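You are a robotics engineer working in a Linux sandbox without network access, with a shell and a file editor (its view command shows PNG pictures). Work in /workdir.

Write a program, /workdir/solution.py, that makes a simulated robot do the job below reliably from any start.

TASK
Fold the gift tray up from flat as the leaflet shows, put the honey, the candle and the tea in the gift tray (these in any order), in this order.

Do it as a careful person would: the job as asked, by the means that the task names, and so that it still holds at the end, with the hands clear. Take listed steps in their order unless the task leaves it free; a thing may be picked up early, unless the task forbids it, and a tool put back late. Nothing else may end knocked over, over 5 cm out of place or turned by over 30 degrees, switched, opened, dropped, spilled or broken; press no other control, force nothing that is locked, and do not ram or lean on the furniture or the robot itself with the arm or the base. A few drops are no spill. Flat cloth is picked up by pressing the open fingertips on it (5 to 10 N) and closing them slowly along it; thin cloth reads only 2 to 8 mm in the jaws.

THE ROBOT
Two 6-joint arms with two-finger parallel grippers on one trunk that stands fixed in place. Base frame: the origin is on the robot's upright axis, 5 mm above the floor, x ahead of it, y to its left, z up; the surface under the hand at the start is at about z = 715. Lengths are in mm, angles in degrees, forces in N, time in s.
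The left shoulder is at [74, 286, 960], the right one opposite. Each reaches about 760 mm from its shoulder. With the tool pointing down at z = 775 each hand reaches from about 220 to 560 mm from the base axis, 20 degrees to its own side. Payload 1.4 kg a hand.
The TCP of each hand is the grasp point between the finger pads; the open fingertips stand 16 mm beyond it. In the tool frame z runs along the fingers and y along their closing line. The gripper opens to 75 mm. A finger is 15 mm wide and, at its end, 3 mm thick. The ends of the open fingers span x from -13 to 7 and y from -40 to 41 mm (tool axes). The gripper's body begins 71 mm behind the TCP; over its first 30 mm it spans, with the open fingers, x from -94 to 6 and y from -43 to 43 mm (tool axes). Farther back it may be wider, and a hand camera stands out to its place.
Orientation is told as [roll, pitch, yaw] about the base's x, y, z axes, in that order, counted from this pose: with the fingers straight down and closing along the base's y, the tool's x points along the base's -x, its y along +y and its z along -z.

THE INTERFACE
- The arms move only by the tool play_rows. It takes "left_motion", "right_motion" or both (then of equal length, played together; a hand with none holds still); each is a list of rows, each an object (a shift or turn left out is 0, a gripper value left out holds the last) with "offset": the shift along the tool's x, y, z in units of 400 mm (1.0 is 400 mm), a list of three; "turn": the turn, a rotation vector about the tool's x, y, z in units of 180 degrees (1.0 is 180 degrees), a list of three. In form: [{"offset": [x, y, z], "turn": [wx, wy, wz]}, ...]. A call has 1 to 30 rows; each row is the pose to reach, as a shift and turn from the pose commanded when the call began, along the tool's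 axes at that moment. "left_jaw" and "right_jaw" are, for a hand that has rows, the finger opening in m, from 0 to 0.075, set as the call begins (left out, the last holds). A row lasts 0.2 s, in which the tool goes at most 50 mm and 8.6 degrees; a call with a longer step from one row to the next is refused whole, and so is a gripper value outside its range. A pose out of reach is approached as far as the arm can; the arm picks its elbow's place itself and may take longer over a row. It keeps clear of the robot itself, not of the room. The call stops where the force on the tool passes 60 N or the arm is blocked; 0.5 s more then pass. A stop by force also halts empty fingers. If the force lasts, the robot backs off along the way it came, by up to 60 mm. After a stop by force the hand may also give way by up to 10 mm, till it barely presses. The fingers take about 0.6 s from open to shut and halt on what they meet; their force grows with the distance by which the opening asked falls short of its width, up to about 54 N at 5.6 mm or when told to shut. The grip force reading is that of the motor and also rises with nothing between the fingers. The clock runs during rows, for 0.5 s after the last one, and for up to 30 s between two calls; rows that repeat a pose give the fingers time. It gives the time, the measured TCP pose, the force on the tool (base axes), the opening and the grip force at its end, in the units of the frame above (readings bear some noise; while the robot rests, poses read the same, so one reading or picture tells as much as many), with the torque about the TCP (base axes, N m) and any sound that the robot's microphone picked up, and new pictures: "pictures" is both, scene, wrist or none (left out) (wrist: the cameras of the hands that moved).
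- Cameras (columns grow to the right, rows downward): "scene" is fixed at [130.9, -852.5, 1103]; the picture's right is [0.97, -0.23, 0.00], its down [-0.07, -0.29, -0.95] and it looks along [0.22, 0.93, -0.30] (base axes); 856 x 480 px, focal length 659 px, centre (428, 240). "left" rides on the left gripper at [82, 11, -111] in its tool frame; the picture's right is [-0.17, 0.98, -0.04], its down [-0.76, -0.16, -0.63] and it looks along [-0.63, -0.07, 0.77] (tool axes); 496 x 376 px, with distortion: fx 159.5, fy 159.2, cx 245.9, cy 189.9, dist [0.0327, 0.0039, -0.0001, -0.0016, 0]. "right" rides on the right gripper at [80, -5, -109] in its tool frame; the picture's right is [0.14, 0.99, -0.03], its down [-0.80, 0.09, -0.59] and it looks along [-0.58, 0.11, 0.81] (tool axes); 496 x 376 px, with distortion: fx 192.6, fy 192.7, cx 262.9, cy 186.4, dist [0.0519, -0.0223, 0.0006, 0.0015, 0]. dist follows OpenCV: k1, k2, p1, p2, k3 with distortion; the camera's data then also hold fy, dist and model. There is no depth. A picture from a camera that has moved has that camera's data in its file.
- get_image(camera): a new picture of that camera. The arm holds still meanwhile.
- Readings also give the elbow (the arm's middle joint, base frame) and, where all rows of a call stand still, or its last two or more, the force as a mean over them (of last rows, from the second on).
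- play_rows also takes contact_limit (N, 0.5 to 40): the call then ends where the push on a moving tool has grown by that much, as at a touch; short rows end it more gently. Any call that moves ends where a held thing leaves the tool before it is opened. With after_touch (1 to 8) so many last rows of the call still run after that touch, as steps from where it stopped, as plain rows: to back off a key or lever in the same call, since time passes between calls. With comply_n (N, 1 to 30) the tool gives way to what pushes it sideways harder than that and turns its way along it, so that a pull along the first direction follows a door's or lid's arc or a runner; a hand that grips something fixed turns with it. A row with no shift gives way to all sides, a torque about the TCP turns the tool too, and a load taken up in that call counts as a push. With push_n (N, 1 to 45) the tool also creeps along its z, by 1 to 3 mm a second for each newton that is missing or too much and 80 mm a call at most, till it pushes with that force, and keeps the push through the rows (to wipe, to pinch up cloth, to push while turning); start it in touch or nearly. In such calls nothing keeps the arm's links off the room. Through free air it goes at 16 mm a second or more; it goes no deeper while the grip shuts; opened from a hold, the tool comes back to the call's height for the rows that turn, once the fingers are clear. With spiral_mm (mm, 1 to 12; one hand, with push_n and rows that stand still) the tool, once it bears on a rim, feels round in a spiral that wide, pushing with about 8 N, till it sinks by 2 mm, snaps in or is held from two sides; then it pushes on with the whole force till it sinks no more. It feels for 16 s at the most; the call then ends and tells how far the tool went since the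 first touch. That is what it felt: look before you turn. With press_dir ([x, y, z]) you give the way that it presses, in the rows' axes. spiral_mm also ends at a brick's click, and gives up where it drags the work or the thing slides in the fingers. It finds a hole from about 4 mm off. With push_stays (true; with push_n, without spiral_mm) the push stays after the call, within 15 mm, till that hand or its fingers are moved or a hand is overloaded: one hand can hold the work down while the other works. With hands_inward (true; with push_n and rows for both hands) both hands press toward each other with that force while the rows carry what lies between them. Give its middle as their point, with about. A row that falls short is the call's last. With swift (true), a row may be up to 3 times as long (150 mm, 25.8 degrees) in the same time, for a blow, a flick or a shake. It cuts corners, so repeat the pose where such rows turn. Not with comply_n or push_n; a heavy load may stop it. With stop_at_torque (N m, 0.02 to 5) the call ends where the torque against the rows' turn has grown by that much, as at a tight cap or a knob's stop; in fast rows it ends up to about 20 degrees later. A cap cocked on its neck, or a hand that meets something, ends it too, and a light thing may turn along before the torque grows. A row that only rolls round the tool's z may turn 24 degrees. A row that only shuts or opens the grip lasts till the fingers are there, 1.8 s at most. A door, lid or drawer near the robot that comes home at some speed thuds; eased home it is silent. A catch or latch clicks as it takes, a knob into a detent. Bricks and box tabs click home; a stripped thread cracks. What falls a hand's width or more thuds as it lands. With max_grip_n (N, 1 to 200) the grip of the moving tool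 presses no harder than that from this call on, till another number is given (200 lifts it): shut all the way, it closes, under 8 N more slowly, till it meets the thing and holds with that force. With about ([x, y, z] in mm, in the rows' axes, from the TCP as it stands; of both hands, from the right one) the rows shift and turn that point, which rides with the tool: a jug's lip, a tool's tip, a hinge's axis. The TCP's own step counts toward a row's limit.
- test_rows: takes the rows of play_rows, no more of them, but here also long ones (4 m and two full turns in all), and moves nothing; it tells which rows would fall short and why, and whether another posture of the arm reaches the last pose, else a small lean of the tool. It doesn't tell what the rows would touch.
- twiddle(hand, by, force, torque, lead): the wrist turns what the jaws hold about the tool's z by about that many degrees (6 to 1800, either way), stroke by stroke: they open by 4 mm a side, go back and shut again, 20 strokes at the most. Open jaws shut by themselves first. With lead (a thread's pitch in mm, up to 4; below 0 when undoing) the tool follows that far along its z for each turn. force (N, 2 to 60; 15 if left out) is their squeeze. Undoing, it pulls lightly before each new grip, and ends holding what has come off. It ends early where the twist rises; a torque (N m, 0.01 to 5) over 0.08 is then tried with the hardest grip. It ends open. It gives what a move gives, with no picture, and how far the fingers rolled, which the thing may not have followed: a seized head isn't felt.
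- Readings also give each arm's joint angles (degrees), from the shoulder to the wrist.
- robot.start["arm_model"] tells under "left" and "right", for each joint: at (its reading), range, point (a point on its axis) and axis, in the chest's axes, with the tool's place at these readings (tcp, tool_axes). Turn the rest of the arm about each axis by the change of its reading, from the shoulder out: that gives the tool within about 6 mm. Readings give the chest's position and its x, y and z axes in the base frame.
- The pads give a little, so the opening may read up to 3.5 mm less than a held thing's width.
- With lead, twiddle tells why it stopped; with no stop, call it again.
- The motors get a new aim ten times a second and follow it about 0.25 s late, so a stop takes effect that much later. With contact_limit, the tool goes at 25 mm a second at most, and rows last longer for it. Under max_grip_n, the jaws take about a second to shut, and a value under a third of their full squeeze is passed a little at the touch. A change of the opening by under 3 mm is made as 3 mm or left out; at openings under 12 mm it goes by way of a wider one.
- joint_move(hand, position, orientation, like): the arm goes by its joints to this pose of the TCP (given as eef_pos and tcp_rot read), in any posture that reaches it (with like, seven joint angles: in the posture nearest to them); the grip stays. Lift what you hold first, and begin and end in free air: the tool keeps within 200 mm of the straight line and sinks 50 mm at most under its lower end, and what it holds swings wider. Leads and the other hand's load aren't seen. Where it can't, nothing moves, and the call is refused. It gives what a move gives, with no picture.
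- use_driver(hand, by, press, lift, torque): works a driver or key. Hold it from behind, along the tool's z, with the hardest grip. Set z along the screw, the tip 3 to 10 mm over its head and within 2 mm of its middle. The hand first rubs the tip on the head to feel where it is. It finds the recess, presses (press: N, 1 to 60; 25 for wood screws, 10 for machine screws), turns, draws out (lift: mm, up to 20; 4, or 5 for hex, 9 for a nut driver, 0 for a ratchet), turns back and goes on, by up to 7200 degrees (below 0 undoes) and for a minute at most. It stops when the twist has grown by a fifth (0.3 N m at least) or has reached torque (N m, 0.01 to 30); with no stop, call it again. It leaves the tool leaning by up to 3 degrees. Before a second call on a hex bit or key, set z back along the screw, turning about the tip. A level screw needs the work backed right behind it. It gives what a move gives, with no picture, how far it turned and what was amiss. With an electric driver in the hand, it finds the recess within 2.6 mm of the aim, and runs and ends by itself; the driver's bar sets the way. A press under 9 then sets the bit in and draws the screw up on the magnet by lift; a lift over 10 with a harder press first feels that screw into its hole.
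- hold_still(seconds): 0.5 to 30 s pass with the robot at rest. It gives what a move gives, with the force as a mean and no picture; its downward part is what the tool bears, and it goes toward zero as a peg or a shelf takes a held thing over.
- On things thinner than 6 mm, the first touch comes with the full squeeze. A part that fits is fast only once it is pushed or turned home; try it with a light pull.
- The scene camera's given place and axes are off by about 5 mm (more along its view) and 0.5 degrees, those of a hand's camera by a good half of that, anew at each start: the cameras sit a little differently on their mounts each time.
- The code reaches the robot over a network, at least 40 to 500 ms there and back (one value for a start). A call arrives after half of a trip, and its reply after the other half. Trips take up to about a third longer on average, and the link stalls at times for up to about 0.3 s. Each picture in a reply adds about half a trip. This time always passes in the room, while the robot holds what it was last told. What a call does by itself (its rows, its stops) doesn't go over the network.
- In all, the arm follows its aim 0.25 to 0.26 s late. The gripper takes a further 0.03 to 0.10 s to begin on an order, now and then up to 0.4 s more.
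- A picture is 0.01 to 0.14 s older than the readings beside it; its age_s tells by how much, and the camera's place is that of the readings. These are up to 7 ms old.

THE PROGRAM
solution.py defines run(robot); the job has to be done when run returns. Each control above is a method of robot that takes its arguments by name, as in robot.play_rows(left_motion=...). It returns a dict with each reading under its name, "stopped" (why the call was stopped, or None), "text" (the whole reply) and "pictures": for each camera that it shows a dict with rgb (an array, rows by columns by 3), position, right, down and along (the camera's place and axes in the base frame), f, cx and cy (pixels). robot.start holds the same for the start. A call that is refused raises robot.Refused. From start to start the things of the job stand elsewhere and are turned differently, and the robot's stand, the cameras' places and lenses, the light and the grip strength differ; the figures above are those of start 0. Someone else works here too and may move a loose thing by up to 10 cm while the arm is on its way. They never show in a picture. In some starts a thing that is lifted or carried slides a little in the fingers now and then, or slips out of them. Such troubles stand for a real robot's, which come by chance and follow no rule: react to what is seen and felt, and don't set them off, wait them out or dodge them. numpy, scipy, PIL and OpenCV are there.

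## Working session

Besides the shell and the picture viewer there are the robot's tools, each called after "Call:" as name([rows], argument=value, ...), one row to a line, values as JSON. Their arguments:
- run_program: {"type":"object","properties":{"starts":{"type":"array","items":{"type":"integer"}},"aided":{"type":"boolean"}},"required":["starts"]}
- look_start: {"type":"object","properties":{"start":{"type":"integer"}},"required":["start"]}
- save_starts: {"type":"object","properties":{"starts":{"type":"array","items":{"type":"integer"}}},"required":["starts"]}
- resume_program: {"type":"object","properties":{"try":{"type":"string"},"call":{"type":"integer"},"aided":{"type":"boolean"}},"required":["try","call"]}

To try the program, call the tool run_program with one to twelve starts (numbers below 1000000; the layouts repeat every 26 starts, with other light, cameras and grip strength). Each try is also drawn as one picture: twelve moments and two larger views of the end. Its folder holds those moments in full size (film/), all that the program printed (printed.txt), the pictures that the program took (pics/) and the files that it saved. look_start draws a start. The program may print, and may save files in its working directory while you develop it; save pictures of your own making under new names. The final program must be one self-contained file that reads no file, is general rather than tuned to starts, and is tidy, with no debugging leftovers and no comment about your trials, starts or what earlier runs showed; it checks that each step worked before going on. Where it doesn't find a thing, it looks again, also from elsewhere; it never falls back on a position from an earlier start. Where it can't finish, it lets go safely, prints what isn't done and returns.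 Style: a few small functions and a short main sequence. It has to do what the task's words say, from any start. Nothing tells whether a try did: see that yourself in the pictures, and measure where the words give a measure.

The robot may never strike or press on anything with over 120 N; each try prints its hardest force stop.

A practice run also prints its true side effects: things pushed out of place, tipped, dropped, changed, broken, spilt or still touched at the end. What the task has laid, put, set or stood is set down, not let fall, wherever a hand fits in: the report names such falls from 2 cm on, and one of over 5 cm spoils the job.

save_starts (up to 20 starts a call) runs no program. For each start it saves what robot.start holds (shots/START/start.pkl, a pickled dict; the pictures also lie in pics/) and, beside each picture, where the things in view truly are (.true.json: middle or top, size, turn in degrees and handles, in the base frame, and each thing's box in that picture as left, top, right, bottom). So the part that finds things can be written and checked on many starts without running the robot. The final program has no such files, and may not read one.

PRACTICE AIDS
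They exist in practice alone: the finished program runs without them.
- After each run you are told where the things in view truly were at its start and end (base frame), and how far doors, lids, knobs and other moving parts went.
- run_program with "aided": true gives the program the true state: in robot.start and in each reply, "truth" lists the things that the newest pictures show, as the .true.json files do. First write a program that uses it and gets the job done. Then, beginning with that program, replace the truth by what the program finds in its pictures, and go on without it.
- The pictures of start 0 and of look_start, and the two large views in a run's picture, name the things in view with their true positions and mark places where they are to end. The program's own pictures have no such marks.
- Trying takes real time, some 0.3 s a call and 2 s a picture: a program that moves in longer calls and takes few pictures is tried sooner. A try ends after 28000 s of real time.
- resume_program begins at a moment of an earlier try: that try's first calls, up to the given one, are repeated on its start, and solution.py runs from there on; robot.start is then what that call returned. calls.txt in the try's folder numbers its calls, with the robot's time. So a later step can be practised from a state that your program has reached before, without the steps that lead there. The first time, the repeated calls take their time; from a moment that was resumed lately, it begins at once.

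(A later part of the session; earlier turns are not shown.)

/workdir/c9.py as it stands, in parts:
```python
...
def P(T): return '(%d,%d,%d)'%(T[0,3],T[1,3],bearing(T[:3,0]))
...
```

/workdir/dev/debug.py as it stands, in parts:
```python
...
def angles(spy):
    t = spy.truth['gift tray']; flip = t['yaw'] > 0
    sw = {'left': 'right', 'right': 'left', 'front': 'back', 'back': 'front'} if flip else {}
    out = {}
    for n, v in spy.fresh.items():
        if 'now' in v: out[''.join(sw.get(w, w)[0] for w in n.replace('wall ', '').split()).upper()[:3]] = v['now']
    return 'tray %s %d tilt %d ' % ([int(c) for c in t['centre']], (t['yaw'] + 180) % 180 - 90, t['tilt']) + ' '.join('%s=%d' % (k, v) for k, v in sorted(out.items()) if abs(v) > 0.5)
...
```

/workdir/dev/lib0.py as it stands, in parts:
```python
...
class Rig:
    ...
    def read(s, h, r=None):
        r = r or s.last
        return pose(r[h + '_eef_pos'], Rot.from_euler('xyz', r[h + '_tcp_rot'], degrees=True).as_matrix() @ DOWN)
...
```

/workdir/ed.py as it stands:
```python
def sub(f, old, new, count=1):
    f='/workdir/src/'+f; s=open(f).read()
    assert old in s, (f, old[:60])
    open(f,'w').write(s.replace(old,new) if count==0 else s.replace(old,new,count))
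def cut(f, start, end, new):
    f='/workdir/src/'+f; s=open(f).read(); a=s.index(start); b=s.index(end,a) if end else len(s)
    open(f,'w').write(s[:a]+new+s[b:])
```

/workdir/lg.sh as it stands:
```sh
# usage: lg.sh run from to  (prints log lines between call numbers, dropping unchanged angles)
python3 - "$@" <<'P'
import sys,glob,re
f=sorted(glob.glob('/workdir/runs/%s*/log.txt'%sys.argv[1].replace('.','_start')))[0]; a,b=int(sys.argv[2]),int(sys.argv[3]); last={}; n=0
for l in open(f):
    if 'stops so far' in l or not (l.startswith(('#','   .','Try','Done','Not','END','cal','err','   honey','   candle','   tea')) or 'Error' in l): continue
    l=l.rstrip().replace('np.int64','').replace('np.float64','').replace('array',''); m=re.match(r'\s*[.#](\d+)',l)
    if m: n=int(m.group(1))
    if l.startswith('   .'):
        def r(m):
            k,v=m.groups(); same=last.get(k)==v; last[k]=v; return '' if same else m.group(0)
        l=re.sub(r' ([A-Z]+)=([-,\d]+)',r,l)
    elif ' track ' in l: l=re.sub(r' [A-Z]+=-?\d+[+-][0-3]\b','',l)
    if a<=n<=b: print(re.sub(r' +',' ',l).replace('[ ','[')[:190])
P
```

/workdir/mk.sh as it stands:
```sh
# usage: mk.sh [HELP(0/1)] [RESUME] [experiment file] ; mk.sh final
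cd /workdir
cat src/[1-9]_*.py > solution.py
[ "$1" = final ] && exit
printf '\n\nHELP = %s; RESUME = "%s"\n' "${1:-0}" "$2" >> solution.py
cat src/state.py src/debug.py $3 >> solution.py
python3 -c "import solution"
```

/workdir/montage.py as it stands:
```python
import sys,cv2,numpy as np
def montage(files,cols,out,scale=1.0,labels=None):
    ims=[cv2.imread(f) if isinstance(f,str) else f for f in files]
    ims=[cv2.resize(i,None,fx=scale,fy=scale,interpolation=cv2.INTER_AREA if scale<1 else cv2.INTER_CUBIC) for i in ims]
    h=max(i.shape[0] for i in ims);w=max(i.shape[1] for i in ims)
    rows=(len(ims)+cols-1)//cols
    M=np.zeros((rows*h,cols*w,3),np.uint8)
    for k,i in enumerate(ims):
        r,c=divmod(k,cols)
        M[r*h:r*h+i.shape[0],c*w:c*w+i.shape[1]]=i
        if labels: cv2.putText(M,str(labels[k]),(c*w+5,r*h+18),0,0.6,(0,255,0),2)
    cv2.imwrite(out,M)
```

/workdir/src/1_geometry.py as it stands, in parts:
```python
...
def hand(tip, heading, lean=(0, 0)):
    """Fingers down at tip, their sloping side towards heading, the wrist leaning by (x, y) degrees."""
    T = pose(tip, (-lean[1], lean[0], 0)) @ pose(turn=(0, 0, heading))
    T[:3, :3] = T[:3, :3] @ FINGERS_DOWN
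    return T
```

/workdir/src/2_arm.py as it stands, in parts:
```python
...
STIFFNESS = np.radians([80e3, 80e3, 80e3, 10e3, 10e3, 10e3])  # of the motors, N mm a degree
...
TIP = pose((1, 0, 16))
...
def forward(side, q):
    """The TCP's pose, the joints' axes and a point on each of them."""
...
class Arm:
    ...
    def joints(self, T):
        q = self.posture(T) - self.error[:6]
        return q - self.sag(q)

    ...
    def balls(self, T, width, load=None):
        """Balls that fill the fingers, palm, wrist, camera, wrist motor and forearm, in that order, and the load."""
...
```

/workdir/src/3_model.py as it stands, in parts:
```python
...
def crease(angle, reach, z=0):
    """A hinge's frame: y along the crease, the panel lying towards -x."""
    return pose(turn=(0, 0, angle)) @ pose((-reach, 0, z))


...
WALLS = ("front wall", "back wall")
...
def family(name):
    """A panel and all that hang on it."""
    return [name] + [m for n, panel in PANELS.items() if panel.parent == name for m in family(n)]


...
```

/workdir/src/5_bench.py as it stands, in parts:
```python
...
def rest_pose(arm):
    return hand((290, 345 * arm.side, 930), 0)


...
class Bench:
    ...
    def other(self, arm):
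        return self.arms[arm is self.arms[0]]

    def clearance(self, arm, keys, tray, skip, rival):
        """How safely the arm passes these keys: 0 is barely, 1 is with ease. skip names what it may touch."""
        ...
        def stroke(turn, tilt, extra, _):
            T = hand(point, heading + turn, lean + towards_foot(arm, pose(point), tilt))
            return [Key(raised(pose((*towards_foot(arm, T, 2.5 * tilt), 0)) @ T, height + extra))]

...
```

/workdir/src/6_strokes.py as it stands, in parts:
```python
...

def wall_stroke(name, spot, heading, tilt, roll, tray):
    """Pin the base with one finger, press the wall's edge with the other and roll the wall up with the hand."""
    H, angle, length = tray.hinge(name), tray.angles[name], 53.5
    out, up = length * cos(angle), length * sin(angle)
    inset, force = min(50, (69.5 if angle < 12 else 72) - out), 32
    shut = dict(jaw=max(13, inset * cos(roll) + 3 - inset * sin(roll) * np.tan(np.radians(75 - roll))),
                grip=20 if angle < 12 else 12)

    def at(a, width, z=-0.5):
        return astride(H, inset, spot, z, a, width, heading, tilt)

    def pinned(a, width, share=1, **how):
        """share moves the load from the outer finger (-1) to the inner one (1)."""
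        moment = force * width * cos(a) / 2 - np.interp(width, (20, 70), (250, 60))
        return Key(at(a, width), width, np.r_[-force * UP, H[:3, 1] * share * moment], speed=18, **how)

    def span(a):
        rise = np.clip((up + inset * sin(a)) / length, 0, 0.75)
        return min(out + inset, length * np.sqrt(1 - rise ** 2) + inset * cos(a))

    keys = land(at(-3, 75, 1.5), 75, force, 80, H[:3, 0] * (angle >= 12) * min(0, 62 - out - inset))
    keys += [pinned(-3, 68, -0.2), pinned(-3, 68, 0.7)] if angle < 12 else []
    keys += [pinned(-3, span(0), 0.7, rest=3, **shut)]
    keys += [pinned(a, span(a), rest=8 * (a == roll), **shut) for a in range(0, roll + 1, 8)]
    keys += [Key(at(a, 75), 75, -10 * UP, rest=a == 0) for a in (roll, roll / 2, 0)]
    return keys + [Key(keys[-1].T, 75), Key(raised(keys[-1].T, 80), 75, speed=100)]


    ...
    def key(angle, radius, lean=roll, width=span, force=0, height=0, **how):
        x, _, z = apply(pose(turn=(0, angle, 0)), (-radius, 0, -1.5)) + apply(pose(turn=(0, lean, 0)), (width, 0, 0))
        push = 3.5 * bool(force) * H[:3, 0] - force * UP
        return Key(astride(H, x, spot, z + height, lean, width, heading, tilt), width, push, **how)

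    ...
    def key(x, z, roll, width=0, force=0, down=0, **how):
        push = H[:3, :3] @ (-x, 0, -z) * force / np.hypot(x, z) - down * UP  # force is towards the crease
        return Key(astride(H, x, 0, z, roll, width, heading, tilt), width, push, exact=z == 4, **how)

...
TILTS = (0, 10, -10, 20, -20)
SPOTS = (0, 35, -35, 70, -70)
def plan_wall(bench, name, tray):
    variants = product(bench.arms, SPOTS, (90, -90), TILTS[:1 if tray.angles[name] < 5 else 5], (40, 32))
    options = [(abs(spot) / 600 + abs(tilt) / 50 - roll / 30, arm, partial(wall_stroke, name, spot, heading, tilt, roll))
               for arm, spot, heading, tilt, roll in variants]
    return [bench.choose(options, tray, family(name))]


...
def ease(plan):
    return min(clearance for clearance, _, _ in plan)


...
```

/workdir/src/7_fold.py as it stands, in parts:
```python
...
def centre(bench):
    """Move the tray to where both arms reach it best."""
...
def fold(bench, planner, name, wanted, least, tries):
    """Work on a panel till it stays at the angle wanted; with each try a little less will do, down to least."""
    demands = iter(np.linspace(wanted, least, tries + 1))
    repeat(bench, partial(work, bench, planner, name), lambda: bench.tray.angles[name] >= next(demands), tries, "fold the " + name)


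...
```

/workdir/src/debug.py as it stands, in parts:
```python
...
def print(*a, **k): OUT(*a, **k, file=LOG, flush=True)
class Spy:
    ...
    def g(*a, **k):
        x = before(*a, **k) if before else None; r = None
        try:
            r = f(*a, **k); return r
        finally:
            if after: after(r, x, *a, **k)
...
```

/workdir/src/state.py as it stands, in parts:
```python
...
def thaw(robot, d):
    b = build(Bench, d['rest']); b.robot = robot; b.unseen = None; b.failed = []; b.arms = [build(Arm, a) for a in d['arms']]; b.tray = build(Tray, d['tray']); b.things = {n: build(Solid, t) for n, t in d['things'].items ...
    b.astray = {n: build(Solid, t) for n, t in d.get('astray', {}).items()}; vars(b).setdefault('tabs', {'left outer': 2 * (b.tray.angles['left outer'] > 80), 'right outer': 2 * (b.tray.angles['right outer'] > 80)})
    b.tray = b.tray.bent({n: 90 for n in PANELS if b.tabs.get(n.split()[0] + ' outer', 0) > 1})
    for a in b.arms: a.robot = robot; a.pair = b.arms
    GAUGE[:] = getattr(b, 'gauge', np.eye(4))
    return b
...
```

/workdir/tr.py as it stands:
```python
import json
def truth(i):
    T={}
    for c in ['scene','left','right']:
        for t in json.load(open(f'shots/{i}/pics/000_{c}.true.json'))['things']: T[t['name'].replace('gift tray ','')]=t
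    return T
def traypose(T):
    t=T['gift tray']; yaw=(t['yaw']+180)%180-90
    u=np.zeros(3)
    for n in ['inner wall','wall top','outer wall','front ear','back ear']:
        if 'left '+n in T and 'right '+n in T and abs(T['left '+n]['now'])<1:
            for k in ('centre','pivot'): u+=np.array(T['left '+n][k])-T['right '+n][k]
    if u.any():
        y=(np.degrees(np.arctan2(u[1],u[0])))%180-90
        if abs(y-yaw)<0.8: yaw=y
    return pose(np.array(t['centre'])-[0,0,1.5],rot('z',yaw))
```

```bash
cd /workdir && cat env2.py | head -40; cat c9.py; cat > f1.py <<'E'
exec(open('env2.py').read())
def give(arm,key):
    q=arm.joints(key.T); T, axes, points = forward(arm.side, q)
    levers = np.cross(axes, (T @ TIP)[:3, 3] - points); torque = levers @ key.push[:3] + axes @ key.push[3:]
    return norm(np.radians(torque / STIFFNESS) @ levers), torque/STIFFNESS, q
for r in ('077_start14/s43','077_start13/s43','077_start12/s43'):
    b=thaw(None,pickle.load(open('runs/%s.pkl'%r,'rb'))[0]); print(r,P(b.tray.T))
    for name in WALLS:
        for arm in b.arms:
            for h in (90,-90):
                keys=wall_stroke(name,0,h,0,40,b.tray); o=b.other(arm)
                c=b.clearance(arm,keys,b.tray,family(name),o.balls(rest_pose(o),0))
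                if c<0: continue
                G=[give(arm,k) for k in keys if k.push[2]<-20]
                print(name,arm.name,h,'%.1f'%c,[int(g[0]) for g in G],G[-1][1].round(),G[-1][2].round())
E
python3 f1.py
```

```text
import glob, json, pickle, sys, time, os
for f in sorted(glob.glob('/workdir/src/[1-8]_*.py')): exec(compile(open(f).read(), f, 'exec'))
np.set_printoptions(precision=1, suppress=True, linewidth=220)
from montage import montage
def rot(a,d): return np.eye(3)['xyz'.index(a)]*d
exec(open('tr.py').read())
def shot(i): return pickle.load(open(f'shots/{i}/start.pkl','rb'))
class Fake:
    def __init__(s, start): s.start = start
def overlay(view, picture, shapes):
    im = cv2.undistort(np.ascontiguousarray(picture['rgb'][..., ::-1]), view.K, np.float64(picture.get('dist', [0]*5)))
    for S, c in shapes:
        m = S if isinstance(S, np.ndarray) else view.draw(S)
        cv2.drawContours(im, cv2.findContours(np.uint8(m > .5), cv2.RETR_LIST, 1)[0], -1, c, 1)
    return im
def colours(v): return np.uint8(np.clip(np.dstack([v.bright, v.green + v.yellow + .3*v.bright, v.red + v.yellow + .3*v.bright]), 0, 1) * 255 * (1 - .6 * v.hidden[..., None]) + 30 * v.hidden[..., None])
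exec(open('/workdir/src/state.py').read())
class Replay:
    def __init__(s, picture): s.picture = picture; s.Refused = Setback
    def get_image(s, camera): return {'pictures': {camera: s.picture}}
def rundir(run): return sorted(glob.glob('/workdir/runs/%s*' % run.replace('.','_start')))[0]
def records(run):
    d = rundir(run); R = pickle.load(open(d + '/record.pkl', 'rb'))
    for r in R: r['dir'] = d
    return {r['n']: r for r in R}
def revive(r):
    p = dict(r['picture'], rgb=cv2.imread(r['dir'] + '/v%04d.png' % r['n'])[..., ::-1].copy())
    b = thaw(Replay(p), r['state']); return b, b.arms[r['camera'] == 'right'], p
def drawn(b, v, p, extra=()):
    return overlay(v, p, [(v.hidden, (255, 0, 0)), (b.tray.shapes(v.T[:3, 3]), (0, 255, 0))] + [([(t.corners(), 1)], (0, 255, 255)) for t in b.things.values()] + list(extra))
exec(open('env2.py').read())
out=pickle.load(open('starts.pkl','rb'))
Bench.recover=lambda s:None
def item(t,n):
    h=np.array(t['size'])/2; T=pose(t['centre'],(0,0,t['yaw']))
    return Solid(T,h) if n=='tea' else Solid(T,(0,0,h[2]),h[0])
def P(T): return '(%d,%d,%d)'%(T[0,3],T[1,3],bearing(T[:3,0]))
def perform(b,plan,name=None):
    if plan[0][2].func is prop_stroke: return print('p%.1f'%ease(plan),end=' ') if ease(plan)<0.6 else None
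    if name is None:
        s=plan[0][2]; goal=s.args[1 if s.func is grip_stroke else 0][-1]; print(s.func.__name__[0]+'>'+P(goal),'%.1f'%ease(plan) if ease(plan)<.9 else '',end=' '); b.tray=b.tray.moved(goal); return
    e=ease(plan); s=plan[-1][2]; f=s.func; a=b.tray.angles
    if e<0.4: print(''.join(w[0] for w in name.split())+f.__name__[0]+':%.1f'%e,end=' ')
    if f is wall_stroke: a[name]={0:24,24:40,40:72}[a[name]]
    if f is ear_stroke: a[name]=83; a[PANELS[name].parent]-=2
    if f is crease_stroke: a[name]=89; a.update(dict.fromkeys(family(name)[1:],-25))
    if f is nudge_stroke: a[family(name)[1]]=30
    if f is end_stroke: a.update(dict.fromkeys(family(name),90)); b.arms[0].clicks+=2
_choose=Bench.choose; WHY={}
def choose(b,options,tray,skip=(),rival=None):
    r=_choose(b,options,tray,skip,rival); WHY[id(r[2])]=(r,tray,skip,rival); return r
Bench.choose=choose
def why(b,plan):
    c,arm,s=min(plan,key=lambda p:p[0]); _,tray,skip,rival=WHY[id(s)]; o=b.other(arm); rival=o.balls(rest_pose(o),0) if rival is None else rival; r=[]; keys=s(tray)
    for k in keys:
        b.why=[9,-5]; r.append((b.clearance(arm,[k],tray,skip,rival),int(np.argmin(b.why))))
    i=min(range(len(r)),key=lambda i:r[i][0]); k=keys[i]; B=arm.balls(k.T,k.width); what=(['-','joint','trunk','table','rival']+list(b.things)+['panel'])[r[i][1]]
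    if what=='rival': G=cdist(B[:,:3],rival[:,:3])-B[:,3:]-rival[:,3]; u,v=np.unravel_index(G.argmin(),G.shape); ball='%d-%d'%(u,v%51)
    elif what=='joint': q=arm.posture(k.T); ball=np.argmin(np.minimum(q-arm.limits[:,0],arm.limits[:,1]-q))
    else: S=[b.things[what]] if what in b.things else [TRUNK] if what=='trunk' else tray.solids(skip); ball=np.argmin([min([99]+[s.gap(x[None]) for s in S]) for x in B])
    return '%s %.1f k%d %s %s'%(s.func.__name__[:4],c,i,what,ball)
_room=plan_room
def plan_room(b,planner,now):
    print('[%s %s]'%(short(planner.args[1]),why(b,planner(b.tray))),end=' '); pickle.dump((freeze(b),planner.args[1]),open('/tmp/c9_%d_%s.pkl'%(i,short(planner.args[1])),'wb')); return _room(b,planner,now)
for i in eval(sys.argv[1]):
    t0=time.time(); b=Bench(Fake(shot(i))); b.robot.Refused=Setback; T=truth(i); b.tray=Tray(traypose(T)); b.things={n:item(T[n],n) for n in GRIPS}; b.things['leaflet']=out[i][2]
    ahead = level(b.things["leaflet"].T)[:3, 0]; on_table = np.vstack([b.tray.rim()] + [thing.corners() for thing in b.things.values()]); b.brink = np.r_[ahead, -(on_table @ ahead).min()]
    print(i,P(b.tray.T),end=' '); fold_tray(b)
    print('%ds'%(time.time()-t0),flush=True)
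077_start14/s43 (388,-143,-4)
front wall right 90 0.8 [54, 51, 70, 71, 71, 56, 57, 76, 105, 136] [  0.   7.   1. -28.   1.  -5.] [ 27.  62.  74.  81.  70. -69.]
back wall right 90 1.0 [113, 116, 99, 99, 98, 117, 145, 178, 209, 236] [ 0.  9.  5. 26. -0. -5.] [ 21.  33. 138. -27. 107. 106.]
back wall right -90 1.0 [102, 104, 91, 91, 88, 99, 119, 142, 162, 175] [  0.   9.   5.  15. -15.   5.] [ 34.  38. 124. -14. 114. -62.]
077_start13/s43 (333,-114,-13)
back wall right -90 1.0 [77, 78, 70, 70, 67, 72, 86, 103, 117, 127] [  0.   7.   4.   6. -18.   5.] [ 43.  38. 125.  -5. 123. -36.]
077_start12/s43 (405,0,24)
```

```bash
cd /workdir && python3 - <<'E'
from ed import *
sub('6_strokes.py','''def wall_stroke(name, spot, heading, tilt, roll, tray):
    """Pin the base with one finger, press the wall's edge with the other and roll the wall up with the hand."""
''','''def wall_stroke(name, firm, spot, heading, tilt, roll, tray):
    """Pin the base with one finger, press the wall's edge with the other and roll the wall up with the hand.

    A firm grip, for slippery card, lets the inner finger slide till it catches in the crease.
    """
''')
sub('6_strokes.py','grip=20 if angle < 12 else 12)','grip=32 if firm and angle < 5 else 20 if angle < 12 else 12)')
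sub('6_strokes.py','''    variants = product(bench.arms, SPOTS, (90, -90), TILTS[:1 if tray.angles[name] < 5 else 5], (40, 32))
    options = [(abs(spot) / 600 + abs(tilt) / 50 - roll / 30, arm, partial(wall_stroke, name, spot, heading, tilt, roll))''',
'''    firm = sum(stroke.func is wall_stroke for _, stroke in bench.failed) % 2
    variants = product(bench.arms, SPOTS, (90, -90), TILTS[:1 if tray.angles[name] < 5 else 5], (40, 32))
    options = [(abs(spot) / 600 + abs(tilt) / 50 - roll / 30, arm, partial(wall_stroke, name, firm, spot, heading, tilt, roll))''')
E
cp exp.py dev/exp_wall.py; cat > exp.py <<'E'

def experiment(bench):
    for wall in sorted(WALLS, key=lambda wall: -ease(plan_wall(bench, wall, bench.tray))):
        fold(bench, plan_wall, wall, 56, 52, 8)
        with suppress(Setback):
            centre(bench)
E
sh mk.sh 0 077_start13/s43 exp.py; cat lw.sh
```

```text
sh lg.sh "$@" | awk '{ if ($1 ~ /^\./) { if (match($0,/F \[[-0-9]+ [-0-9]+ (1[2-9]|[2-9][0-9])\]/) || $0 ~ /[A-Z]=/) print } else if ($0 !~ /STEP/) print }'
```

Call:
resume_program(try="077_start13", call=43, aided=true)

```text
start 13: the program ran to its end; ended at 481 s after 193 calls; force stops 0; side effects: none; picture: runs/080_start13/film.png
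truly, at the start (base frame, mm): gift tray middle [333.0, -120.0, 723.0], turned -105.0 degrees; honey middle [413.0, 233.0, 752.0], turned 98.0 degrees; gift tray inside top [337.0, -121.0, 724.0], turned -105.0 degrees; candle middle [504.0, -275.0, 755.0], turned 85.0 degrees; tea middle [456.0, -394.0, 760.0], turned -35.0 degrees; gift tray right back ear middle [389.0, -269.0, 723.0], turned to 0.0 degrees (shut 90.0, open 0.0); gift tray right inner wall middle [285.0, -303.0, 723.0], turned to 0.0 degrees (shut 90.0, open 0.0); gift tray left front ear middle [277.0, 28.0, 723.0], turned to 0.0 degrees (shut 90.0, open 0.0); gift tray right wall top middle [293.0, -275.0, 723.0], turned to 0.0 degrees (shut 90.0, open 0.0); gift tray right outer wall middle [300.0, -246.0, 723.0], turned to 0.0 degrees (shut 90.0, open 0.0); gift tray left outer wall middle [366.0, 6.0, 723.0], turned to 0.0 degrees (shut 90.0, open 0.0); gift tray left wall top middle [373.0, 35.0, 723.0], turned to 0.0 degrees (shut 90.0, open 0.0); gift tray front wall middle [243.0, -97.0, 723.0], turned to 0.0 degrees (shut 90.0, open 0.0); gift tray left inner wall middle [381.0, 63.0, 723.0], turned to 0.0 degrees (shut 90.0, open 0.0); gift tray back wall middle [423.0, -144.0, 723.0], turned to 0.0 degrees (shut 90.0, open 0.0); gift tray left back ear middle [454.0, -18.0, 723.0], turned to 0.0 degrees (shut 90.0, open 0.0)
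truly, at the end (base frame, mm): gift tray middle [406.0, -33.0, 723.0], turned -90.0 degrees; honey middle [413.0, 233.0, 752.0], turned 98.0 degrees; gift tray inside top [410.0, -33.0, 724.0], turned -90.0 degrees; candle middle [504.0, -275.0, 755.0], turned 85.0 degrees; tea middle [456.0, -394.0, 760.0], turned -35.0 degrees; gift tray front wall middle [329.0, -33.0, 747.0], turned to 67.2 degrees (shut 90.0, open 0.0); gift tray back wall middle [483.0, -33.0, 747.0], turned to 67.5 degrees (shut 90.0, open 0.0); gift tray left front ear middle [330.0, 96.0, 746.0], turned to 0.1 degrees (shut 90.0, open 0.0); gift tray right front ear middle [330.0, -163.0, 746.0], turned to 0.0 degrees (shut 90.0, open 0.0); gift tray left outer wall middle [406.0, 97.0, 723.0], turned to 0.3 degrees (shut 90.0, open 0.0); gift tray right outer wall middle [406.0, -163.0, 723.0], turned to 0.4 degrees (shut 90.0, open 0.0); gift tray left back ear middle [482.0, 96.0, 746.0], turned to 0.1 degrees (shut 90.0, open 0.0); gift tray right back ear middle [482.0, -163.0, 746.0], turned to 0.1 degrees (shut 90.0, open 0.0); gift tray left wall top middle [406.0, 127.0, 723.0], turned to -0.0 degrees (shut 90.0, open 0.0); gift tray right wall top middle [406.0, -193.0, 723.0], turned to -0.0 degrees (shut 90.0, open 0.0); gift tray left inner wall middle [406.0, 156.0, 723.0], turned to -0.0 degrees (shut 90.0, open 0.0)
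truly, parts that move: gift tray right back ear turns from 90 (shut) to 0 (open) degrees: 0 at the start, 0 to 0.1 on the way, 0.1 at the end; gift tray right inner wall turns from 90 (shut) to 0 (open) degrees: 0 at the start, 0 to 0 on the way, -0 at the end; gift tray left front ear turns from 90 (shut) to 0 (open) degrees: 0 at the start, 0 to 0.1 on the way, 0.1 at the end; gift tray right wall top turns from 90 (shut) to 0 (open) degrees: 0 at the start, 0 to 0 on the way, -0 at the end; gift tray right outer wall turns from 90 (shut) to 0 (open) degrees: 0 at the start, 0 to 1.1 on the way, 0.4 at the end; gift tray left outer wall turns from 90 (shut) to 0 (open) degrees: 0 at the start, 0 to 1.1 on the way, 0.3 at the end; gift tray left wall top turns from 90 (shut) to 0 (open) degrees: 0 at the start, 0 to 0 on the way, -0 at the end; gift tray front wall turns from 90 (shut) to 0 (open) degrees: 0 at the start, 0 to 122.1 on the way, 67.2 at the end
END calls 236 time 480.8 cpu 16
```

```bash
cd /workdir && sh lw.sh 080 0 500 | cut -c1-150
```

```text
#43 t80 PLAN 1.0 r wall_stroke ['back wall', 0, 0, -90, 0, 40]
#45 track (333,-120,-15) d[-0.4 0.3 1.2] 1.6 tilt0
 .52 r [88 -1 -1] err [0 -1 0] F [-3 -1 38] w 74.5 g 0.0 (333,-120,-15)
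 .53 r [90 3 4] err [5 3 5] F [4 1 31] w 70.3 g 15.7 (335,-121,-15)
 .54 r [90 3 4] err [6 3 5] F [1 1 29] w 70.3 g 15.8 (335,-121,-15)
 .55 r [91 3 1] err [5 3 2] F [-4 -2 32] w 70.2 g 17.1 (335,-121,-15)
 .57 r [66 -1 7] err [-9 -1 -15] F [-1 1 30] w 13.7 g 0.1 (344,-121,-15)
 .58 r [96 2 2] err [8 2 1] F [0 -2 12] w 74.6 g 0.0 (340,-119,-15)
#62 track (340,-119,-15) d[0.9 -0.9 0.7] 0.7 tilt0
#62 t118 PLAN 1.0 r wall_stroke ['back wall', 1, 0, -90, 0, 40]
#64 track (340,-119,-15) d[-0.2 0.6 1. ] 0.9 tilt0
 .71 r [90 0 0] err [2 0 1] F [-4 -1 36] w 74.4 g 0.0 (340,-119,-15)
 .72 r [91 4 5] err [7 4 5] F [6 0 30] w 69.0 g 3.6 (343,-120,-15)
 .73 r [92 6 5] err [8 6 6] F [2 -1 30] w 68.9 g 2.8 (343,-120,-15)
 .74 r [100 7 5] err [14 7 6] F [0 -1 33] w 47.2 g 32.7 (340,-118,-15) BW=1
 .76 r [70 4 7] err [-5 4 -15] F [2 0 27] w 12.6 g 0.1 (333,-115,-15) z5 tilt5 BW=5 LO=1 RO=1
 .78 r [93 0 2] err [5 0 1] F [0 2 -2] w 75.0 g 0.1 (324,-115,-14) BW=7
#81 track (324,-115,-14) d[1.9 -0.9 2.1] 1.1 tilt0 BW=7-7
#81 t158 PLAN 1.0 r wall_stroke ['back wall', 0, 35, -90, 0, 40]
#83 track (324,-115,-14) d[0.3 0.6 1.9] 1.1 tilt0 BW=7-7
 .90 r [89 -34 -2] err [1 1 -1] F [-5 -1 35] w 74.4 g 0.1 (324,-115,-14)
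 .91 r [91 -30 3] err [7 5 4] F [5 0 30] w 68.1 g 0.0 (327,-115,-14)
 .92 r [93 -29 3] err [9 6 4] F [1 -1 28] w 68.4 g 0.7 (327,-115,-14)
 .93 r [93 -29 2] err [8 6 3] F [-3 -1 33] w 67.2 g 16.4 (327,-115,-14)
 .95 r [78 -29 17] err [3 6 -4] F [4 -1 30] w 49.4 g 17.3 (315,-109,-13) BW=44
 .96 r [92 -28 0] err [4 7 -1] F [-1 -2 10] w 74.9 g 0.0 (309,-108,-14) BW=19
#100 track (309,-108,-14) d[2.2 -1.5 2.5] 1.6 tilt0 BW=19-19
#100 t197 PLAN 1.0 r wall_stroke ['back wall', 1, 35, -90, 0, 40]
#102 track (309,-108,-14) d[-2. -0.1 1.3] 1.5 tilt0 BW=19-19
 .109 r [91 -32 -1] err [3 3 0] F [-3 -2 36] w 74.6 g 0.1 (309,-108,-14)
 .110 r [91 -29 3] err [7 6 4] F [5 1 31] w 67.5 g 0.0 (312,-109,-13)
 .111 r [93 -28 3] err [9 7 4] F [2 1 30] w 67.6 g 0.3 (312,-109,-13)
 .112 r [95 -27 4] err [10 8 4] F [-1 -1 31] w 56.9 g 15.5 (311,-108,-13) BW=22
 .114 r [79 -33 28] err [4 2 6] F [-3 -2 38] w 23.2 g 28.4 (309,-107,-13) BW=85
 .115 r [92 -33 1] err [5 2 0] F [-1 -3 10] w 74.9 g 0.0 (294,-103,-14) BW=44
#119 track (294,-103,-14) d[1.5 -0.5 1.2] 1.0 tilt0
#119 t236 PLAN 1.0 r wall_stroke ['back wall', 1, 0, -90, 0, 32]
#121 track (294,-103,-14) d[1.4 0.9 1.3] 1.3 tilt0
 .128 r [72 1 -1] err [3 2 0] F [-5 -2 37] w 74.2 g 0.1 (294,-103,-14)
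 .129 r [71 6 3] err [4 6 4] F [1 0 32] w 58.9 g 3.6 (299,-104,-14) BW=57
 .131 r [58 4 10] err [0 4 -8] F [4 0 20] w 16.8 g 4.9 (299,-103,-14) BW=122
 .132 r [73 6 1] err [5 6 1] F [0 -1 10] w 74.9 g 0.0 (284,-96,-13) BW=68
#136 track (284,-96,-13) d[2.1 -2.5 0.9] 0.8 tilt0
#136 t271 PLAN 1.0 r grip_stroke ['back wall', 70, -90, 10]
#138 track (284,-96,-13) d[-0.1 -2.5 1.5] 1.1 tilt0
 .141 r [73 -69 35] err [-4 1 -2] F [0 0 4] w 2.4 g 21.5 (279,-95,-14) BW=72
 .142 r [167 23 36] err [0 -1 -1] F [-5 -4 1] w 2.3 g 21.2 (376,-41,-1) BW=74
 .143 r [166 23 36] err [-1 -1 -1] F [-5 -4 1] w 49.8 g 0.1 (376,-41,-1) BW=68
#148 track (376,-41,-1) d[-4.2 4.7 -1.7] -2.7 tilt0
#148 t301 PLAN 1.0 r wall_stroke ['front wall', 1, 0, 90, 0, 32]
#150 track (376,-41,-1) d[-0.1 2.6 1.2] 1.5 tilt0
 .157 r [-90 0 -1] err [-2 1 0] F [1 -1 37] w 74.6 g 0.1 (376,-41,-1)
 .158 r [-87 1 0] err [-3 1 1] F [-5 -1 33] w 67.5 g 0.0 (373,-41,-1)
 .159 r [-89 -1 0] err [-4 -1 0] F [-3 1 35] w 67.5 g 0.0 (373,-41,-1)
 .160 r [-89 -1 0] err [-4 -1 1] F [-1 3 35] w 65.0 g 33.2 (372,-41,-1)
 .162 r [-72 6 10] err [7 6 -9] F [0 0 32] w 14.0 g 0.1 (368,-38,-1) BW=67
#167 track (382,-39,0) d[-0.1 -0.8 0. ] 1.0 tilt0 FW=0+4
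#167 t338 PLAN 1.0 r wall_stroke ['front wall', 0, 0, 90, 0, 32]
#169 track (382,-39,0) d[0.1 2.5 1.7] 1.3 tilt0 FW=0+4
 .176 r [-91 -1 -1] err [-3 -1 0] F [3 -1 37] w 74.4 g 0.0 (382,-39,0)
 .177 r [-87 0 -1] err [-3 0 0] F [-6 -1 35] w 68.0 g 0.1 (379,-40,0)
 .178 r [-89 -3 -1] err [-4 -3 0] F [-5 0 36] w 68.1 g 0.1 (379,-40,0)
 .179 r [-88 -3 -1] err [-3 -2 0] F [1 3 33] w 66.1 g 15.6 (379,-39,0)
 .181 r [-65 5 9] err [13 6 -9] F [2 0 33] w 13.3 g 0.1 (372,-37,0)
#186 track (380,-38,0) d[-0.4 -0.5 0.2] 0.6 tilt0
#186 t375 PLAN 1.0 r wall_stroke ['front wall', 1, -35, 90, 0, 32]
#188 track (380,-38,0) d[-0.7 3. 1.4] 0.9 tilt0
 .194 r [-90 -35 -1] err [-2 0 0] F [4 1 37] w 74.5 g 0.0 (380,-38,0)
 .195 r [-86 -34 -1] err [-2 1 0] F [-6 -1 36] w 68.1 g 0.1 (376,-38,-1)
 .196 r [-88 -37 -1] err [-3 -2 0] F [-4 0 35] w 68.3 g 0.0 (377,-38,-1)
 .197 r [-89 -36 -1] err [-3 -1 0] F [0 1 35] w 63.4 g 33.8 (377,-38,-1)
 .199 r [-85 -32 19] err [-6 3 0] F [-3 0 34] w 48.6 g 32.7 (379,-37,0) FW=36
 .200 r [-92 -37 2] err [-4 -2 1] F [0 1 8] w 74.5 g 0.1 (393,-34,0) FW=11
#204 track (394,-33,0) d[-1. -0.4 0.6] 0.8 tilt0
#204 t410 PLAN 1.0 r wall_stroke ['front wall', 1, -35, 90, 0, 32]
#206 track (394,-33,0) d[-1.4 2.5 2.6] 1.2 tilt0
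 .213 r [-86 -36 -2] err [-2 -1 -1] F [3 1 36] w 74.1 g 0.0 (394,-33,0)
 .214 r [-84 -37 -2] err [-1 -2 -1] F [-2 -1 36] w 68.1 g 8.0 (392,-34,-1) FW=12
 .216 r [-84 -34 18] err [-9 1 -1] F [-2 0 34] w 48.6 g 8.4 (392,-34,-1) FW=51
 .217 r [-91 -37 1] err [-6 -2 0] F [1 1 6] w 74.5 g 0.0 (403,-34,0) FW=27
#221 track (406,-33,0) d[-0.7 -0.6 0.7] 1.1 tilt0
#221 t447 PLAN 1.0 r wall_stroke ['front wall', 1, -70, 90, 0, 32]
#223 track (406,-33,0) d[-1.6 3.1 1.6] 1.6 tilt0
 .228 r [-83 -72 -2] err [-3 -2 -1] F [3 -1 36] w 74.5 g 0.0 (406,-33,0)
 .229 r [-80 -73 -1] err [0 -3 0] F [1 -1 35] w 60.8 g 8.3 (402,-33,0) FW=36
 .231 r [-56 -67 9] err [12 3 -8] F [-1 -1 32] w 14.1 g 3.7 (400,-32,0) FW=122
 .232 r [-86 -71 1] err [-5 -1 0] F [0 2 10] w 74.8 g 0.0 (404,-33,0) FW=67
#236 track (406,-33,0) d[-0.2 -0.3 0.2] 1.2 tilt0
END calls 236 time 480.8 cpu 16
```

```bash
cd /workdir && cat src/5_look.py; cat d1.py
```

```text
# ---------------------------------------------------------------- looking

# Where the left hand looks at the blank from, to learn its errors: x, y, height, heading and lean; the right one mirrors it.
STATIONS = [(0, 150, 190, 0, 0, 0), (-20, 230, 150, 50, 0, 10), (40, 110, 115, 0, -15, 25), (-30, 140, 115, -45, 0, -15),
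            (-20, 110, 115, -90, 25, 0), (30, 50, 115, -90, -30, 10), (20, 60, 110, -10, 0, 0)]
ERROR_SPREAD = np.r_[[3] * 6, 3, 3, 3, 1, 1, 1, 2.5, 2.5, 6, 0.4, 0.4, 0.4]
ROUGH = (40, 40, 25, 5, 5, 15)
JAR, CARTON = Solid(np.eye(4), (0, 0, 33), 23), Solid(np.eye(4), (27.5, 20, 37.5))


def sight_blank(bench, view, reach, swivel):
    """The flat blank as this view alone places it, or None."""
    evidence = bench.tray_evidence(view)
    tray = fit_tray(evidence, seek_tray(evidence, bench.tray, reach, swivel), ROUGH, {}, (8, 4, 2))
    tray = best_tray(evidence, [Tray(tray.T, facing=facing) for facing in (1, -1)], 2)
    tray = fit_tray(evidence, tray, ROUGH, {}, (1,))
    fits = tray_misfit(evidence, tray) < 0.06 and view.shows(tray.rim()).mean() > 0.2
    return tray if fits else None


def calibrate(bench, sights):
    """Solve for both arms' errors and the blank's pose from (arm, joints, view, blank as seen)."""
    def errors(x, arm):
        return x[:18] if arm is bench.arms[0] else x[18:36]

    def placed(x):
        return pose(x[36:39], (0, 0, x[39]))

    def miss(x):
        misses = [view.pixels(apply(inv(arm.eye(q, errors(x, arm))) @ placed(x), P)) - uv for arm, q, view, P, uv in marks]
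        return np.r_[x[:36] * 2 / np.tile(ERROR_SPREAD, 2), np.vstack(misses).ravel()]

    marks, rim = [], Tray(np.eye(4)).rim()[::9]
    for arm, q, view, seen in sights:
        P = rim[view.shows(apply(view.T @ seen, rim)) > 0.5]
        marks.append((arm, q, view, P, view.pixels(apply(seen, P))))
    guess = np.r_[bench.arms[0].error, bench.arms[1].error, bench.tray.T[:3, 3], bearing(bench.tray.T[:3, 0])]
    result = least_squares(miss, guess, max_nfev=12)
    for arm in bench.arms:
        arm.error = errors(result.x, arm)
    bench.tray = bench.tray.moved(placed(result.x))
    for _, _, view, seen in sights:
        view.T = bench.tray.T @ inv(seen)
    return np.sqrt(np.mean(result.fun ** 2))


def find_blank(bench):
    """Find the blank and the leaflet roughly, from the first pictures or else from higher up."""
    for camera, spot in [("left", None), ("scene", None), ("right", None), ("left", 100), ("right", -100)]:
        if spot:
            arm = bench.arms[camera == "right"]
            bench.park(bench.other(arm))
            bench.hover(arm, (340, spot, 720), 220)
        view = bench.view(camera)
        tray = sight_blank(bench, view, 210, 60)
        if tray:
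            bench.tray = tray.moved(level(tray.T))
            view.T = bench.tray.T @ inv(tray.T) @ view.T
            view.sort_colours(bench.tops())
            bench.things["leaflet"] = find_leaflet([view, bench.view("scene")], bench.tray)
            return
    raise Setback("the flat tray is not in sight")


def survey(bench):
    """Look at the blank from all stations: this gives the arms' errors and where everything stands."""
    bench.things.clear()
    find_blank(bench)
    sights, facings = [], []
    for arm in bench.arms:
        bench.park(bench.other(arm))
        for x, y, height, heading, *lean in STATIONS:
            bench.hover(arm, bench.tray.T[:3, 3] + (x, y * arm.side, 0), height, heading * arm.side, np.multiply(lean, (1, arm.side)))
            view = bench.view(arm.name)
            tray = sight_blank(bench, view, 30, 0)
            if tray:
                sights.append((arm, arm.q, view, inv(view.T) @ tray.T))
                facings.append(tray.facing)
                calibrate(bench, sights)
        if sum(sight[0] is arm for sight in sights) < 4 or calibrate(bench, sights) > 3:
            raise Setback("the views of the flat tray do not agree")
    bench.tray.facing = 1 if sum(facings) > 0 else -1
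    views = [sight[2] for sight in sights] + [bench.view("scene")]
    bench.things["leaflet"] = find_leaflet(views, bench.tray)
    for name, model in (("tea", CARTON), ("candle", JAR), ("honey", JAR)):
        bench.things[name] = search(bench, model, views, True)
    stout_first = sorted((bench.things["honey"], bench.things["candle"]), key=lambda item: item.half[2] / item.radius)
    bench.things["honey"], bench.things["candle"] = stout_first
    ahead = level(bench.things["leaflet"].T)[:3, 0]
    on_table = np.vstack([bench.tray.rim()] + [thing.corners() for thing in bench.things.values()])
    bench.brink = np.r_[ahead, -(on_table @ ahead).min()]


def search(bench, model, views, new):
    """Find an item in these views, looking from more places as long as it is missing."""
    for x, y, heading in ((330, 330, 20), (330, -330, -20), (480, -280, 0), (480, 280, 0), (400, 0, 0), (400, 0, -50)):
        item = find_item(views, model, list(bench.things.values()), bench.tray, new)
        if item:
            return item
        arm = bench.arms[y < 0]
        bench.park(bench.other(arm))
        bench.hover(arm, np.array([x, y, bench.tray.T[2, 3]]), 200, heading)
        views.append(bench.view(arm.name))
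    raise Setback("an item is not in sight")


def track(bench, arm, worked=None, load=None):
    """Refit the tray to what the hand's camera sees now; worked names a panel that has been moved."""
    evidence = bench.tray_evidence(bench.view(arm.name, load=load))
    for reach in (0, 30, 120):
        tray = seek_tray(evidence, bench.tray, reach, reach // 4)
        for _ in range(2 if worked else 0):
            tray = fit_tray(evidence, seek_creases(evidence, tray, worked), (15, 15, 1, 0.3, 0.3, 6), {}, (4,))
        creases = {name: 8 if worked and name in family(worked) else 3 for name, angle in tray.angles.items() if angle % 90}
        tray = fit_tray(evidence, tray, (15, 15, 1.5, 0.5, 0.5, 6), creases, (4, 2, 1))
        if tray_misfit(evidence, tray) < 0.08 + 0.08 * bool(bench.astray and not load):
            bench.tray = tray.moved(level(tray.T)).bent({n: max(0, tray.angles[n]) for n in PANELS if "ear" not in n})
            return
    raise Setback("the tray does not look as expected")


def inspect(bench, arm, worked=None):
    """Look at the tray from above, over the panel that has been worked on, and from higher up if need be."""
    tray = bench.tray
    spot = apply(inv(tray.T), tray.hinge(worked)[:3, 3]) * (0.5, 0.8, 0) if worked else (0, 30 * arm.side, 0)
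    for height, turn in ((130, 0), (180, 30), (180, -30)):
        bench.hover(arm, apply(tray.T, spot), height, bearing(tray.T[:3, 0]) + turn)
        with suppress(Setback):
            return track(bench, arm, worked)
        bench.park(bench.other(arm))
    raise Setback("the tray does not look as expected")


exec(open('env2.py').read())
ims=[]
for arg in sys.argv[1:]:
    run,ns=arg.split(':'); R=records(run)
    for n in eval(ns+','):
        b,a,p=revive(R[n]); L=R[n]['load'] and build(Solid,R[n]['load']); v=b.view(R[n]['camera'],load=L)
        try:
            if 'worked' in R[n]: track(b,a,R[n]['worked'],L)
        except Setback as e: print(e)
        print(n,tray_report(b.tray,R[n]['truth']) if R[n]['truth'] else {short(k):round(x) for k,x in b.tray.angles.items()},'%.3f'%tray_misfit(b.tray_evidence(v),b.tray))
        ims.append(drawn(b,v,p))
        if os.environ.get('C'): ims.append(colours(v))
montage(ims,min(3,len(ims)) if len(ims)!=4 else 2,'m1.png',1.2 if len(ims)>4 else 1.5)
```

```bash
cd /workdir && cat src/4_vision.py; python3 d1.py 080:81,100
```

```text
# ---------------------------------------------------------------- seeing

CELL = 5
GRID = np.dstack(np.mgrid[50:900:CELL, -700:700:CELL])


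def camera_pose(picture):
    T = pose(picture["position"])
    T[:3, :3] = Rotation.from_matrix(np.transpose([picture[k] for k in ("right", "down", "along")])).as_matrix()
    return T


def blur(image, sigma):
    return cv2.GaussianBlur(np.float32(image), (0, 0), sigma)


def ramp(value, low, high):
    return np.clip((value - low) / (high - low), 0, 1)


class View:
    """An undistorted picture from the pose T. covers hide parts of it; the patches tops are mostly table and card."""

    def __init__(self, picture, T, covers, tops):
        self.T = T
        self.K = np.array([[picture["f"], 0, picture["cx"] - 0.5],
                           [0, picture.get("fy", picture["f"]), picture["cy"] - 0.5], [0, 0, 1]])
        rgb = np.float32(picture["rgb"])
        rgb = cv2.undistort(np.dstack([rgb, np.ones_like(rgb[..., 0])]), self.K, np.float64(picture.get("dist", [0] * 5)))
        self.rgb, self.size = rgb[..., :3], np.array(rgb.shape[1::-1])
        self.hidden = np.maximum(rgb[..., 3] < 0.99, self.draw([(P, 1) for P in covers]))
        self.sort_colours(tops)

    def sort_colours(self, tops):
        """Balance the colours so that the table is grey, then rate each pixel from 0 to 1 for each colour."""
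        def redness(rgb):
            r, g, b = cv2.split(rgb)
            return (r - g - 0.7 * np.maximum(g - b, 0)) / (r + 80)

        top = self.draw([(P, 1) for P in tops]) > self.hidden
        top |= top.sum() < 2000
        red = redness(self.rgb)
        table = top & (red < max(0.6 * np.percentile(red[top], 90), np.percentile(red[top], 10), 0.17))
        self.balanced = self.rgb * np.float32(65 / (1 + np.median(self.rgb[table], axis=0)))
        r, g, b = cv2.split(self.balanced)
        red = redness(self.balanced)
        self.red = ramp(red / np.median(np.r_[red[top & (red > 0.1)], [0.25] * 200]), 0.2, 0.8)
        self.yellow = ramp((np.minimum(r, (r + g) / 2) - b) / (g + 80), 0.12, 0.26) * (1 - self.red)
        self.green = ramp((g - np.maximum(r, b)) / (g + 80), 0.03, 0.08) * (1 - self.yellow)
        self.bright = ramp(g, 90, 125) * (1 - self.red)

    def pixels(self, P):
        return (P / np.maximum(P[..., 2:], 1)) @ self.K[:2].T

    def draw(self, shapes, scale=1):
        """Paint (convex body, value) pairs as the camera would see them, at 1 / scale of its size."""
        size, M = self.size // scale, inv(self.T)
        canvas = np.zeros(3 * size[::-1], np.uint8)
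        for points, value in shapes:
            P = apply(M, points)
            if P[:, 2].min() < 5:
                a, b = P[P[:, 2] >= 5][:, None], P[P[:, 2] < 5]
                P = np.vstack([a[:, 0], *(a + (b - a) * (a[..., 2:] - 5) / (a[..., 2:] - b[:, 2:]))])
            if len(P):
                corners = np.int32((self.pixels(P) + 0.5) * 24 / scale - 3.5)
                cv2.fillConvexPoly(canvas, cv2.convexHull(corners), int(255 * value), shift=3)
        return cv2.resize(canvas, size.tolist(), interpolation=cv2.INTER_AREA) / np.float32(255)

    def shows(self, points):
        """How far each point is in sight, from 0 to 1."""
        uv = np.float32(np.clip(self.pixels(apply(inv(self.T), points)), -9, 9999))
        return cv2.remap(np.float32(1 - self.hidden), uv[None], None, cv2.INTER_LINEAR)[0]

    def overhead(self, image, z):
        """The image laid out on the level z of the grid, and where that is in sight."""
        P = apply(inv(self.T), np.dstack([GRID, np.full(GRID.shape[:2], z)]))
        seen = np.float32(np.dstack([image * (1 - self.hidden), 1 - self.hidden]))
        return cv2.remap(seen, np.float32(np.clip(self.pixels(P), -9, 9999)), None, cv2.INTER_LINEAR)


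class Evidence:
    """What a view says about where a thing shows: not where it is hidden, nor where look-alikes are."""

    def __init__(self, view, seen, hidden, alike, maybe=0):
        self.view = view
        low = seen * (1 - view.hidden) * (1 - view.draw([(P, 1) for P in alike]))
        high = np.minimum(1, seen + maybe + view.hidden + view.draw([(P, 1) for P in hidden]))
        self.bounds = {s: [blur(cv2.resize(np.float32(b), (view.size // s).tolist(), interpolation=cv2.INTER_AREA), 1)
                           for b in (low, high)] for s in (1, 2, 4, 8)}

    def miss(self, shapes, scale):
        drawn = blur(self.view.draw(shapes, scale), 1)
        return (drawn - np.clip(drawn, *self.bounds[scale])).ravel()


def refine(miss, spread, scales):
    """The changes (mm or degrees, expected within spread) that make miss(changes, scale) least, coarse to fine."""
    x, prior = np.zeros(len(spread)), 6 / np.square(spread)
    for scale in scales:
        for _ in range(6):
            J = np.array([miss(x + d, scale) - miss(x - d, scale) for d in np.eye(len(x)) * scale / 2]) / scale
            step = np.linalg.solve(J @ J.T + np.diag(prior), J @ miss(x, scale) + prior * x)
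            x -= step
            if np.abs(step).max() < 0.25 * scale:
                break
    return x


def tray_miss(evidence, tray, scale):
    return evidence.miss(tray.shapes(evidence.view.T[:3, 3]), scale)


def best_tray(evidence, trays, scale):
    return min(trays, key=lambda tray: norm(tray_miss(evidence, tray, scale)))


def fit_tray(evidence, tray, spread, creases, scales):
    """Fit the tray's pose and the creases, each given with its spread."""
    def changed(x):
        return tray.moved(tray.T @ twist(x)).bent({n: tray.angles[n] + d for n, d in zip(creases, x[6:])})

    return changed(refine(lambda x, s: tray_miss(evidence, changed(x), s), [*spread, *creases.values()], scales))


def seek_creases(evidence, tray, name):
    """The likeliest angles of a panel that has been worked on and of those that hang on it."""
    if "outer" in name:
        grid = product(range(0, 101, 10), range(0, 91, 15), (0, 30, 60, 90, 110))
    elif "ear" in name:
        grid = product(range(-50, 125, 4))
    else:  # a hard crease bends a wall's ears back
        grid = [(a, b, b) for a in range(0, 105, 4) for b in range(0, -49 if a > 75 else -1, -8)]
    return best_tray(evidence, (tray.bent(dict(zip(family(name), angles))) for angles in grid), 2)


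def seek_tray(evidence, tray, reach, swivel):
    """The tray's likeliest place within this shift and turn."""
    shifts, turns = np.arange(-reach, reach + 1, 30), np.arange(-swivel, swivel + 1, 15)
    return best_tray(evidence, (tray.moved(tray.T @ pose((x, y, 0), (0, 0, a)))
                                for x, y, a in product(shifts, shifts, turns)), 8)


def misfit(view, shapes, miss):
    """The share of a thing's image and its near surround that disagrees with the picture."""
    drawn = view.draw(shapes, 2)
    in_sight = 1 - cv2.resize(np.float32(view.hidden), drawn.shape[::-1])
    return np.square(miss)[blur(drawn, 3).ravel() > 0.02].sum() / (1 + (drawn * in_sight).sum())


def tray_misfit(evidence, tray):
    return misfit(evidence.view, tray.shapes(evidence.view.T[:3, 3]), tray_miss(evidence, tray, 2))


def level(T):
    return pose(T[:3, 3], (0, 0, bearing(T[:3, 0])))


def mean_map(views, colour, heights):
    """How much of the colour the views show, on average, over each cell of the grid."""
    total = sum(view.overhead(colour(view), z) for view in views for z in heights) / len(heights)
    return total[..., 0] / (total[..., 1] + 0.5)


def find_leaflet(views, tray):
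    """The leaflet as a slab that leans back from its foot, the bright edge behind the tray."""
    card = [(Solid(tray.T, (120, 215, 0), 35).corners(), 1)]
    paper = mean_map(views, lambda view: view.bright + view.red * (1 - view.draw(card)), [tray.T[2, 3]])
    found = []
    for angle in range(-60, 61, 2):
        F = pose(tray.T[:3, 3], (0, 0, angle))
        P = apply(F, np.stack(np.mgrid[90:330:CELL, -550:550:CELL, 0:1], -1)[:, :, 0])
        turned = cv2.remap(np.float32(paper), np.float32(P[..., 1::-1] - GRID[0, 0, ::-1]) / CELL, None, cv2.INTER_LINEAR)
        strip, side = cv2.blur(turned, (420 // CELL, 3)), cv2.blur(turned, (5, 9))
        ends = np.roll(side, 39, 1) + np.roll(side, -39, 1) - np.roll(side, 46, 1) - np.roll(side, -46, 1)
        score = (np.roll(strip, -2, 0) - np.roll(strip, 2, 0) + 0.2 * np.roll(ends, -5, 0))[4:-6, 50:-50]
        found.append((score.max(), angle, *P[4:-6, 50:-50].reshape(-1, 3)[score.argmax()]))
    _, angle, *foot = max(found)
    return Solid(pose(foot, (0, 0, angle)) @ pose(turn=(0, 36.7, 0)) @ pose((1, 0, 146)), (10, 218, 152))


def item_evidence(view, others, tray):
    """Items stand out from the table and the card; where other things show, the picture tells nothing."""
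    bodies = [thing.corners() for thing in others]
    walls = [panel.corners() for panel in tray.solids()]
    heart = apply(tray.T, Solid(np.eye(4), (30, 30, 3)).corners())
    return Evidence(view, np.max([view.yellow, view.green, view.bright], 0), bodies + walls, bodies + walls + [heart])


def item_miss(evidence, item, scale):
    """All of the colour has to lie on the item and all of its top has to show it; its sides may be labelled or dark."""
    P = item.corners()
    whole, top = (evidence.miss([(points, 1)], scale) for points in (P, P[P[:, 2] > P[:, 2].max() - 5]))
    return np.minimum(whole, 0.3 * whole) + 0.7 * np.maximum(top, 0)


def fit_item(evidences, item, loose):
    """Fit an item's place and turn, and if loose the size of a standing one; gives the item and its misfit."""
    def changed(x):
        grown = np.r_[x, 0, 0, 0][3:6] / 2
        T = footing @ pose((x[0], x[1], grown[2]), (0, 0, 3 * x[2])) @ inv(footing) @ item.T
        return Solid(T, item.half + UP * grown, item.radius + grown[0]) if item.radius else Solid(T, item.half + grown)

    def miss(x, scale):
        return np.concatenate([item_miss(e, changed(x), scale) for e in evidences]) / len(evidences) ** 0.5

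    footing = item.footing()
    item = changed(refine(miss, (30, 30, 10, 2, 0.7, 3)[:6 if loose else 3], (4, 2, 1)))
    return item, np.median([misfit(e.view, [(item.corners(), 1)], item_miss(e, item, 2)) for e in evidences])


def find_item(views, model, others, tray, new):
    """An item like model that is none of the others, or None. Round items are yellow and the box is green.

    A new one stands upright and is of unknown size; one that has gone astray may lie on its side.
    """
    def colour(view):
        return (view.yellow if model.radius else view.green) * (1 - view.draw([(t.corners(), 1) for t in others]))

    def error(guess, scale=2):
        return sum(norm(item_miss(e, guess, scale)) ** 2 for e in evidences)

    z = tray.T[2, 3]
    votes = mean_map(views, colour, z + np.array([20, 40, 55]))
    score = blur(votes, 2) - 2 * blur(votes, 14)
    for _ in range(4):
        cell = np.unravel_index(score.argmax(), score.shape)
        guesses = list(zip(*(model.postures(pose((*GRID[cell], z), (0, 0, a))) for a in range(0, 180, 20))))
        evidences = [item_evidence(view, others, tray) for view in views if view.shows(guesses[0][0].corners()).mean() > 0.6]
        if score[cell] > 0.08 and evidences:
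            fits = [fit_item(evidences, min(turns, key=error), new) for turns in guesses[:1 if new else 3]]
            item, share = min(fits, key=lambda fit: error(fit[0], 1))
            if share < 0.15 and np.abs(item.half - model.half).max() * new < 10 and abs(item.radius - model.radius) < 6:
                return item
        score[norm(GRID - GRID[cell], axis=2) < 50] = 0
    return None


81 (324,-115,-14) d[ 1.9 -0.9  2.1] 1.1 tilt0 BW=7-7 0.001
100 (309,-108,-14) d[ 2.2 -1.5  2.5] 1.6 tilt0 BW=19-19 0.004
```

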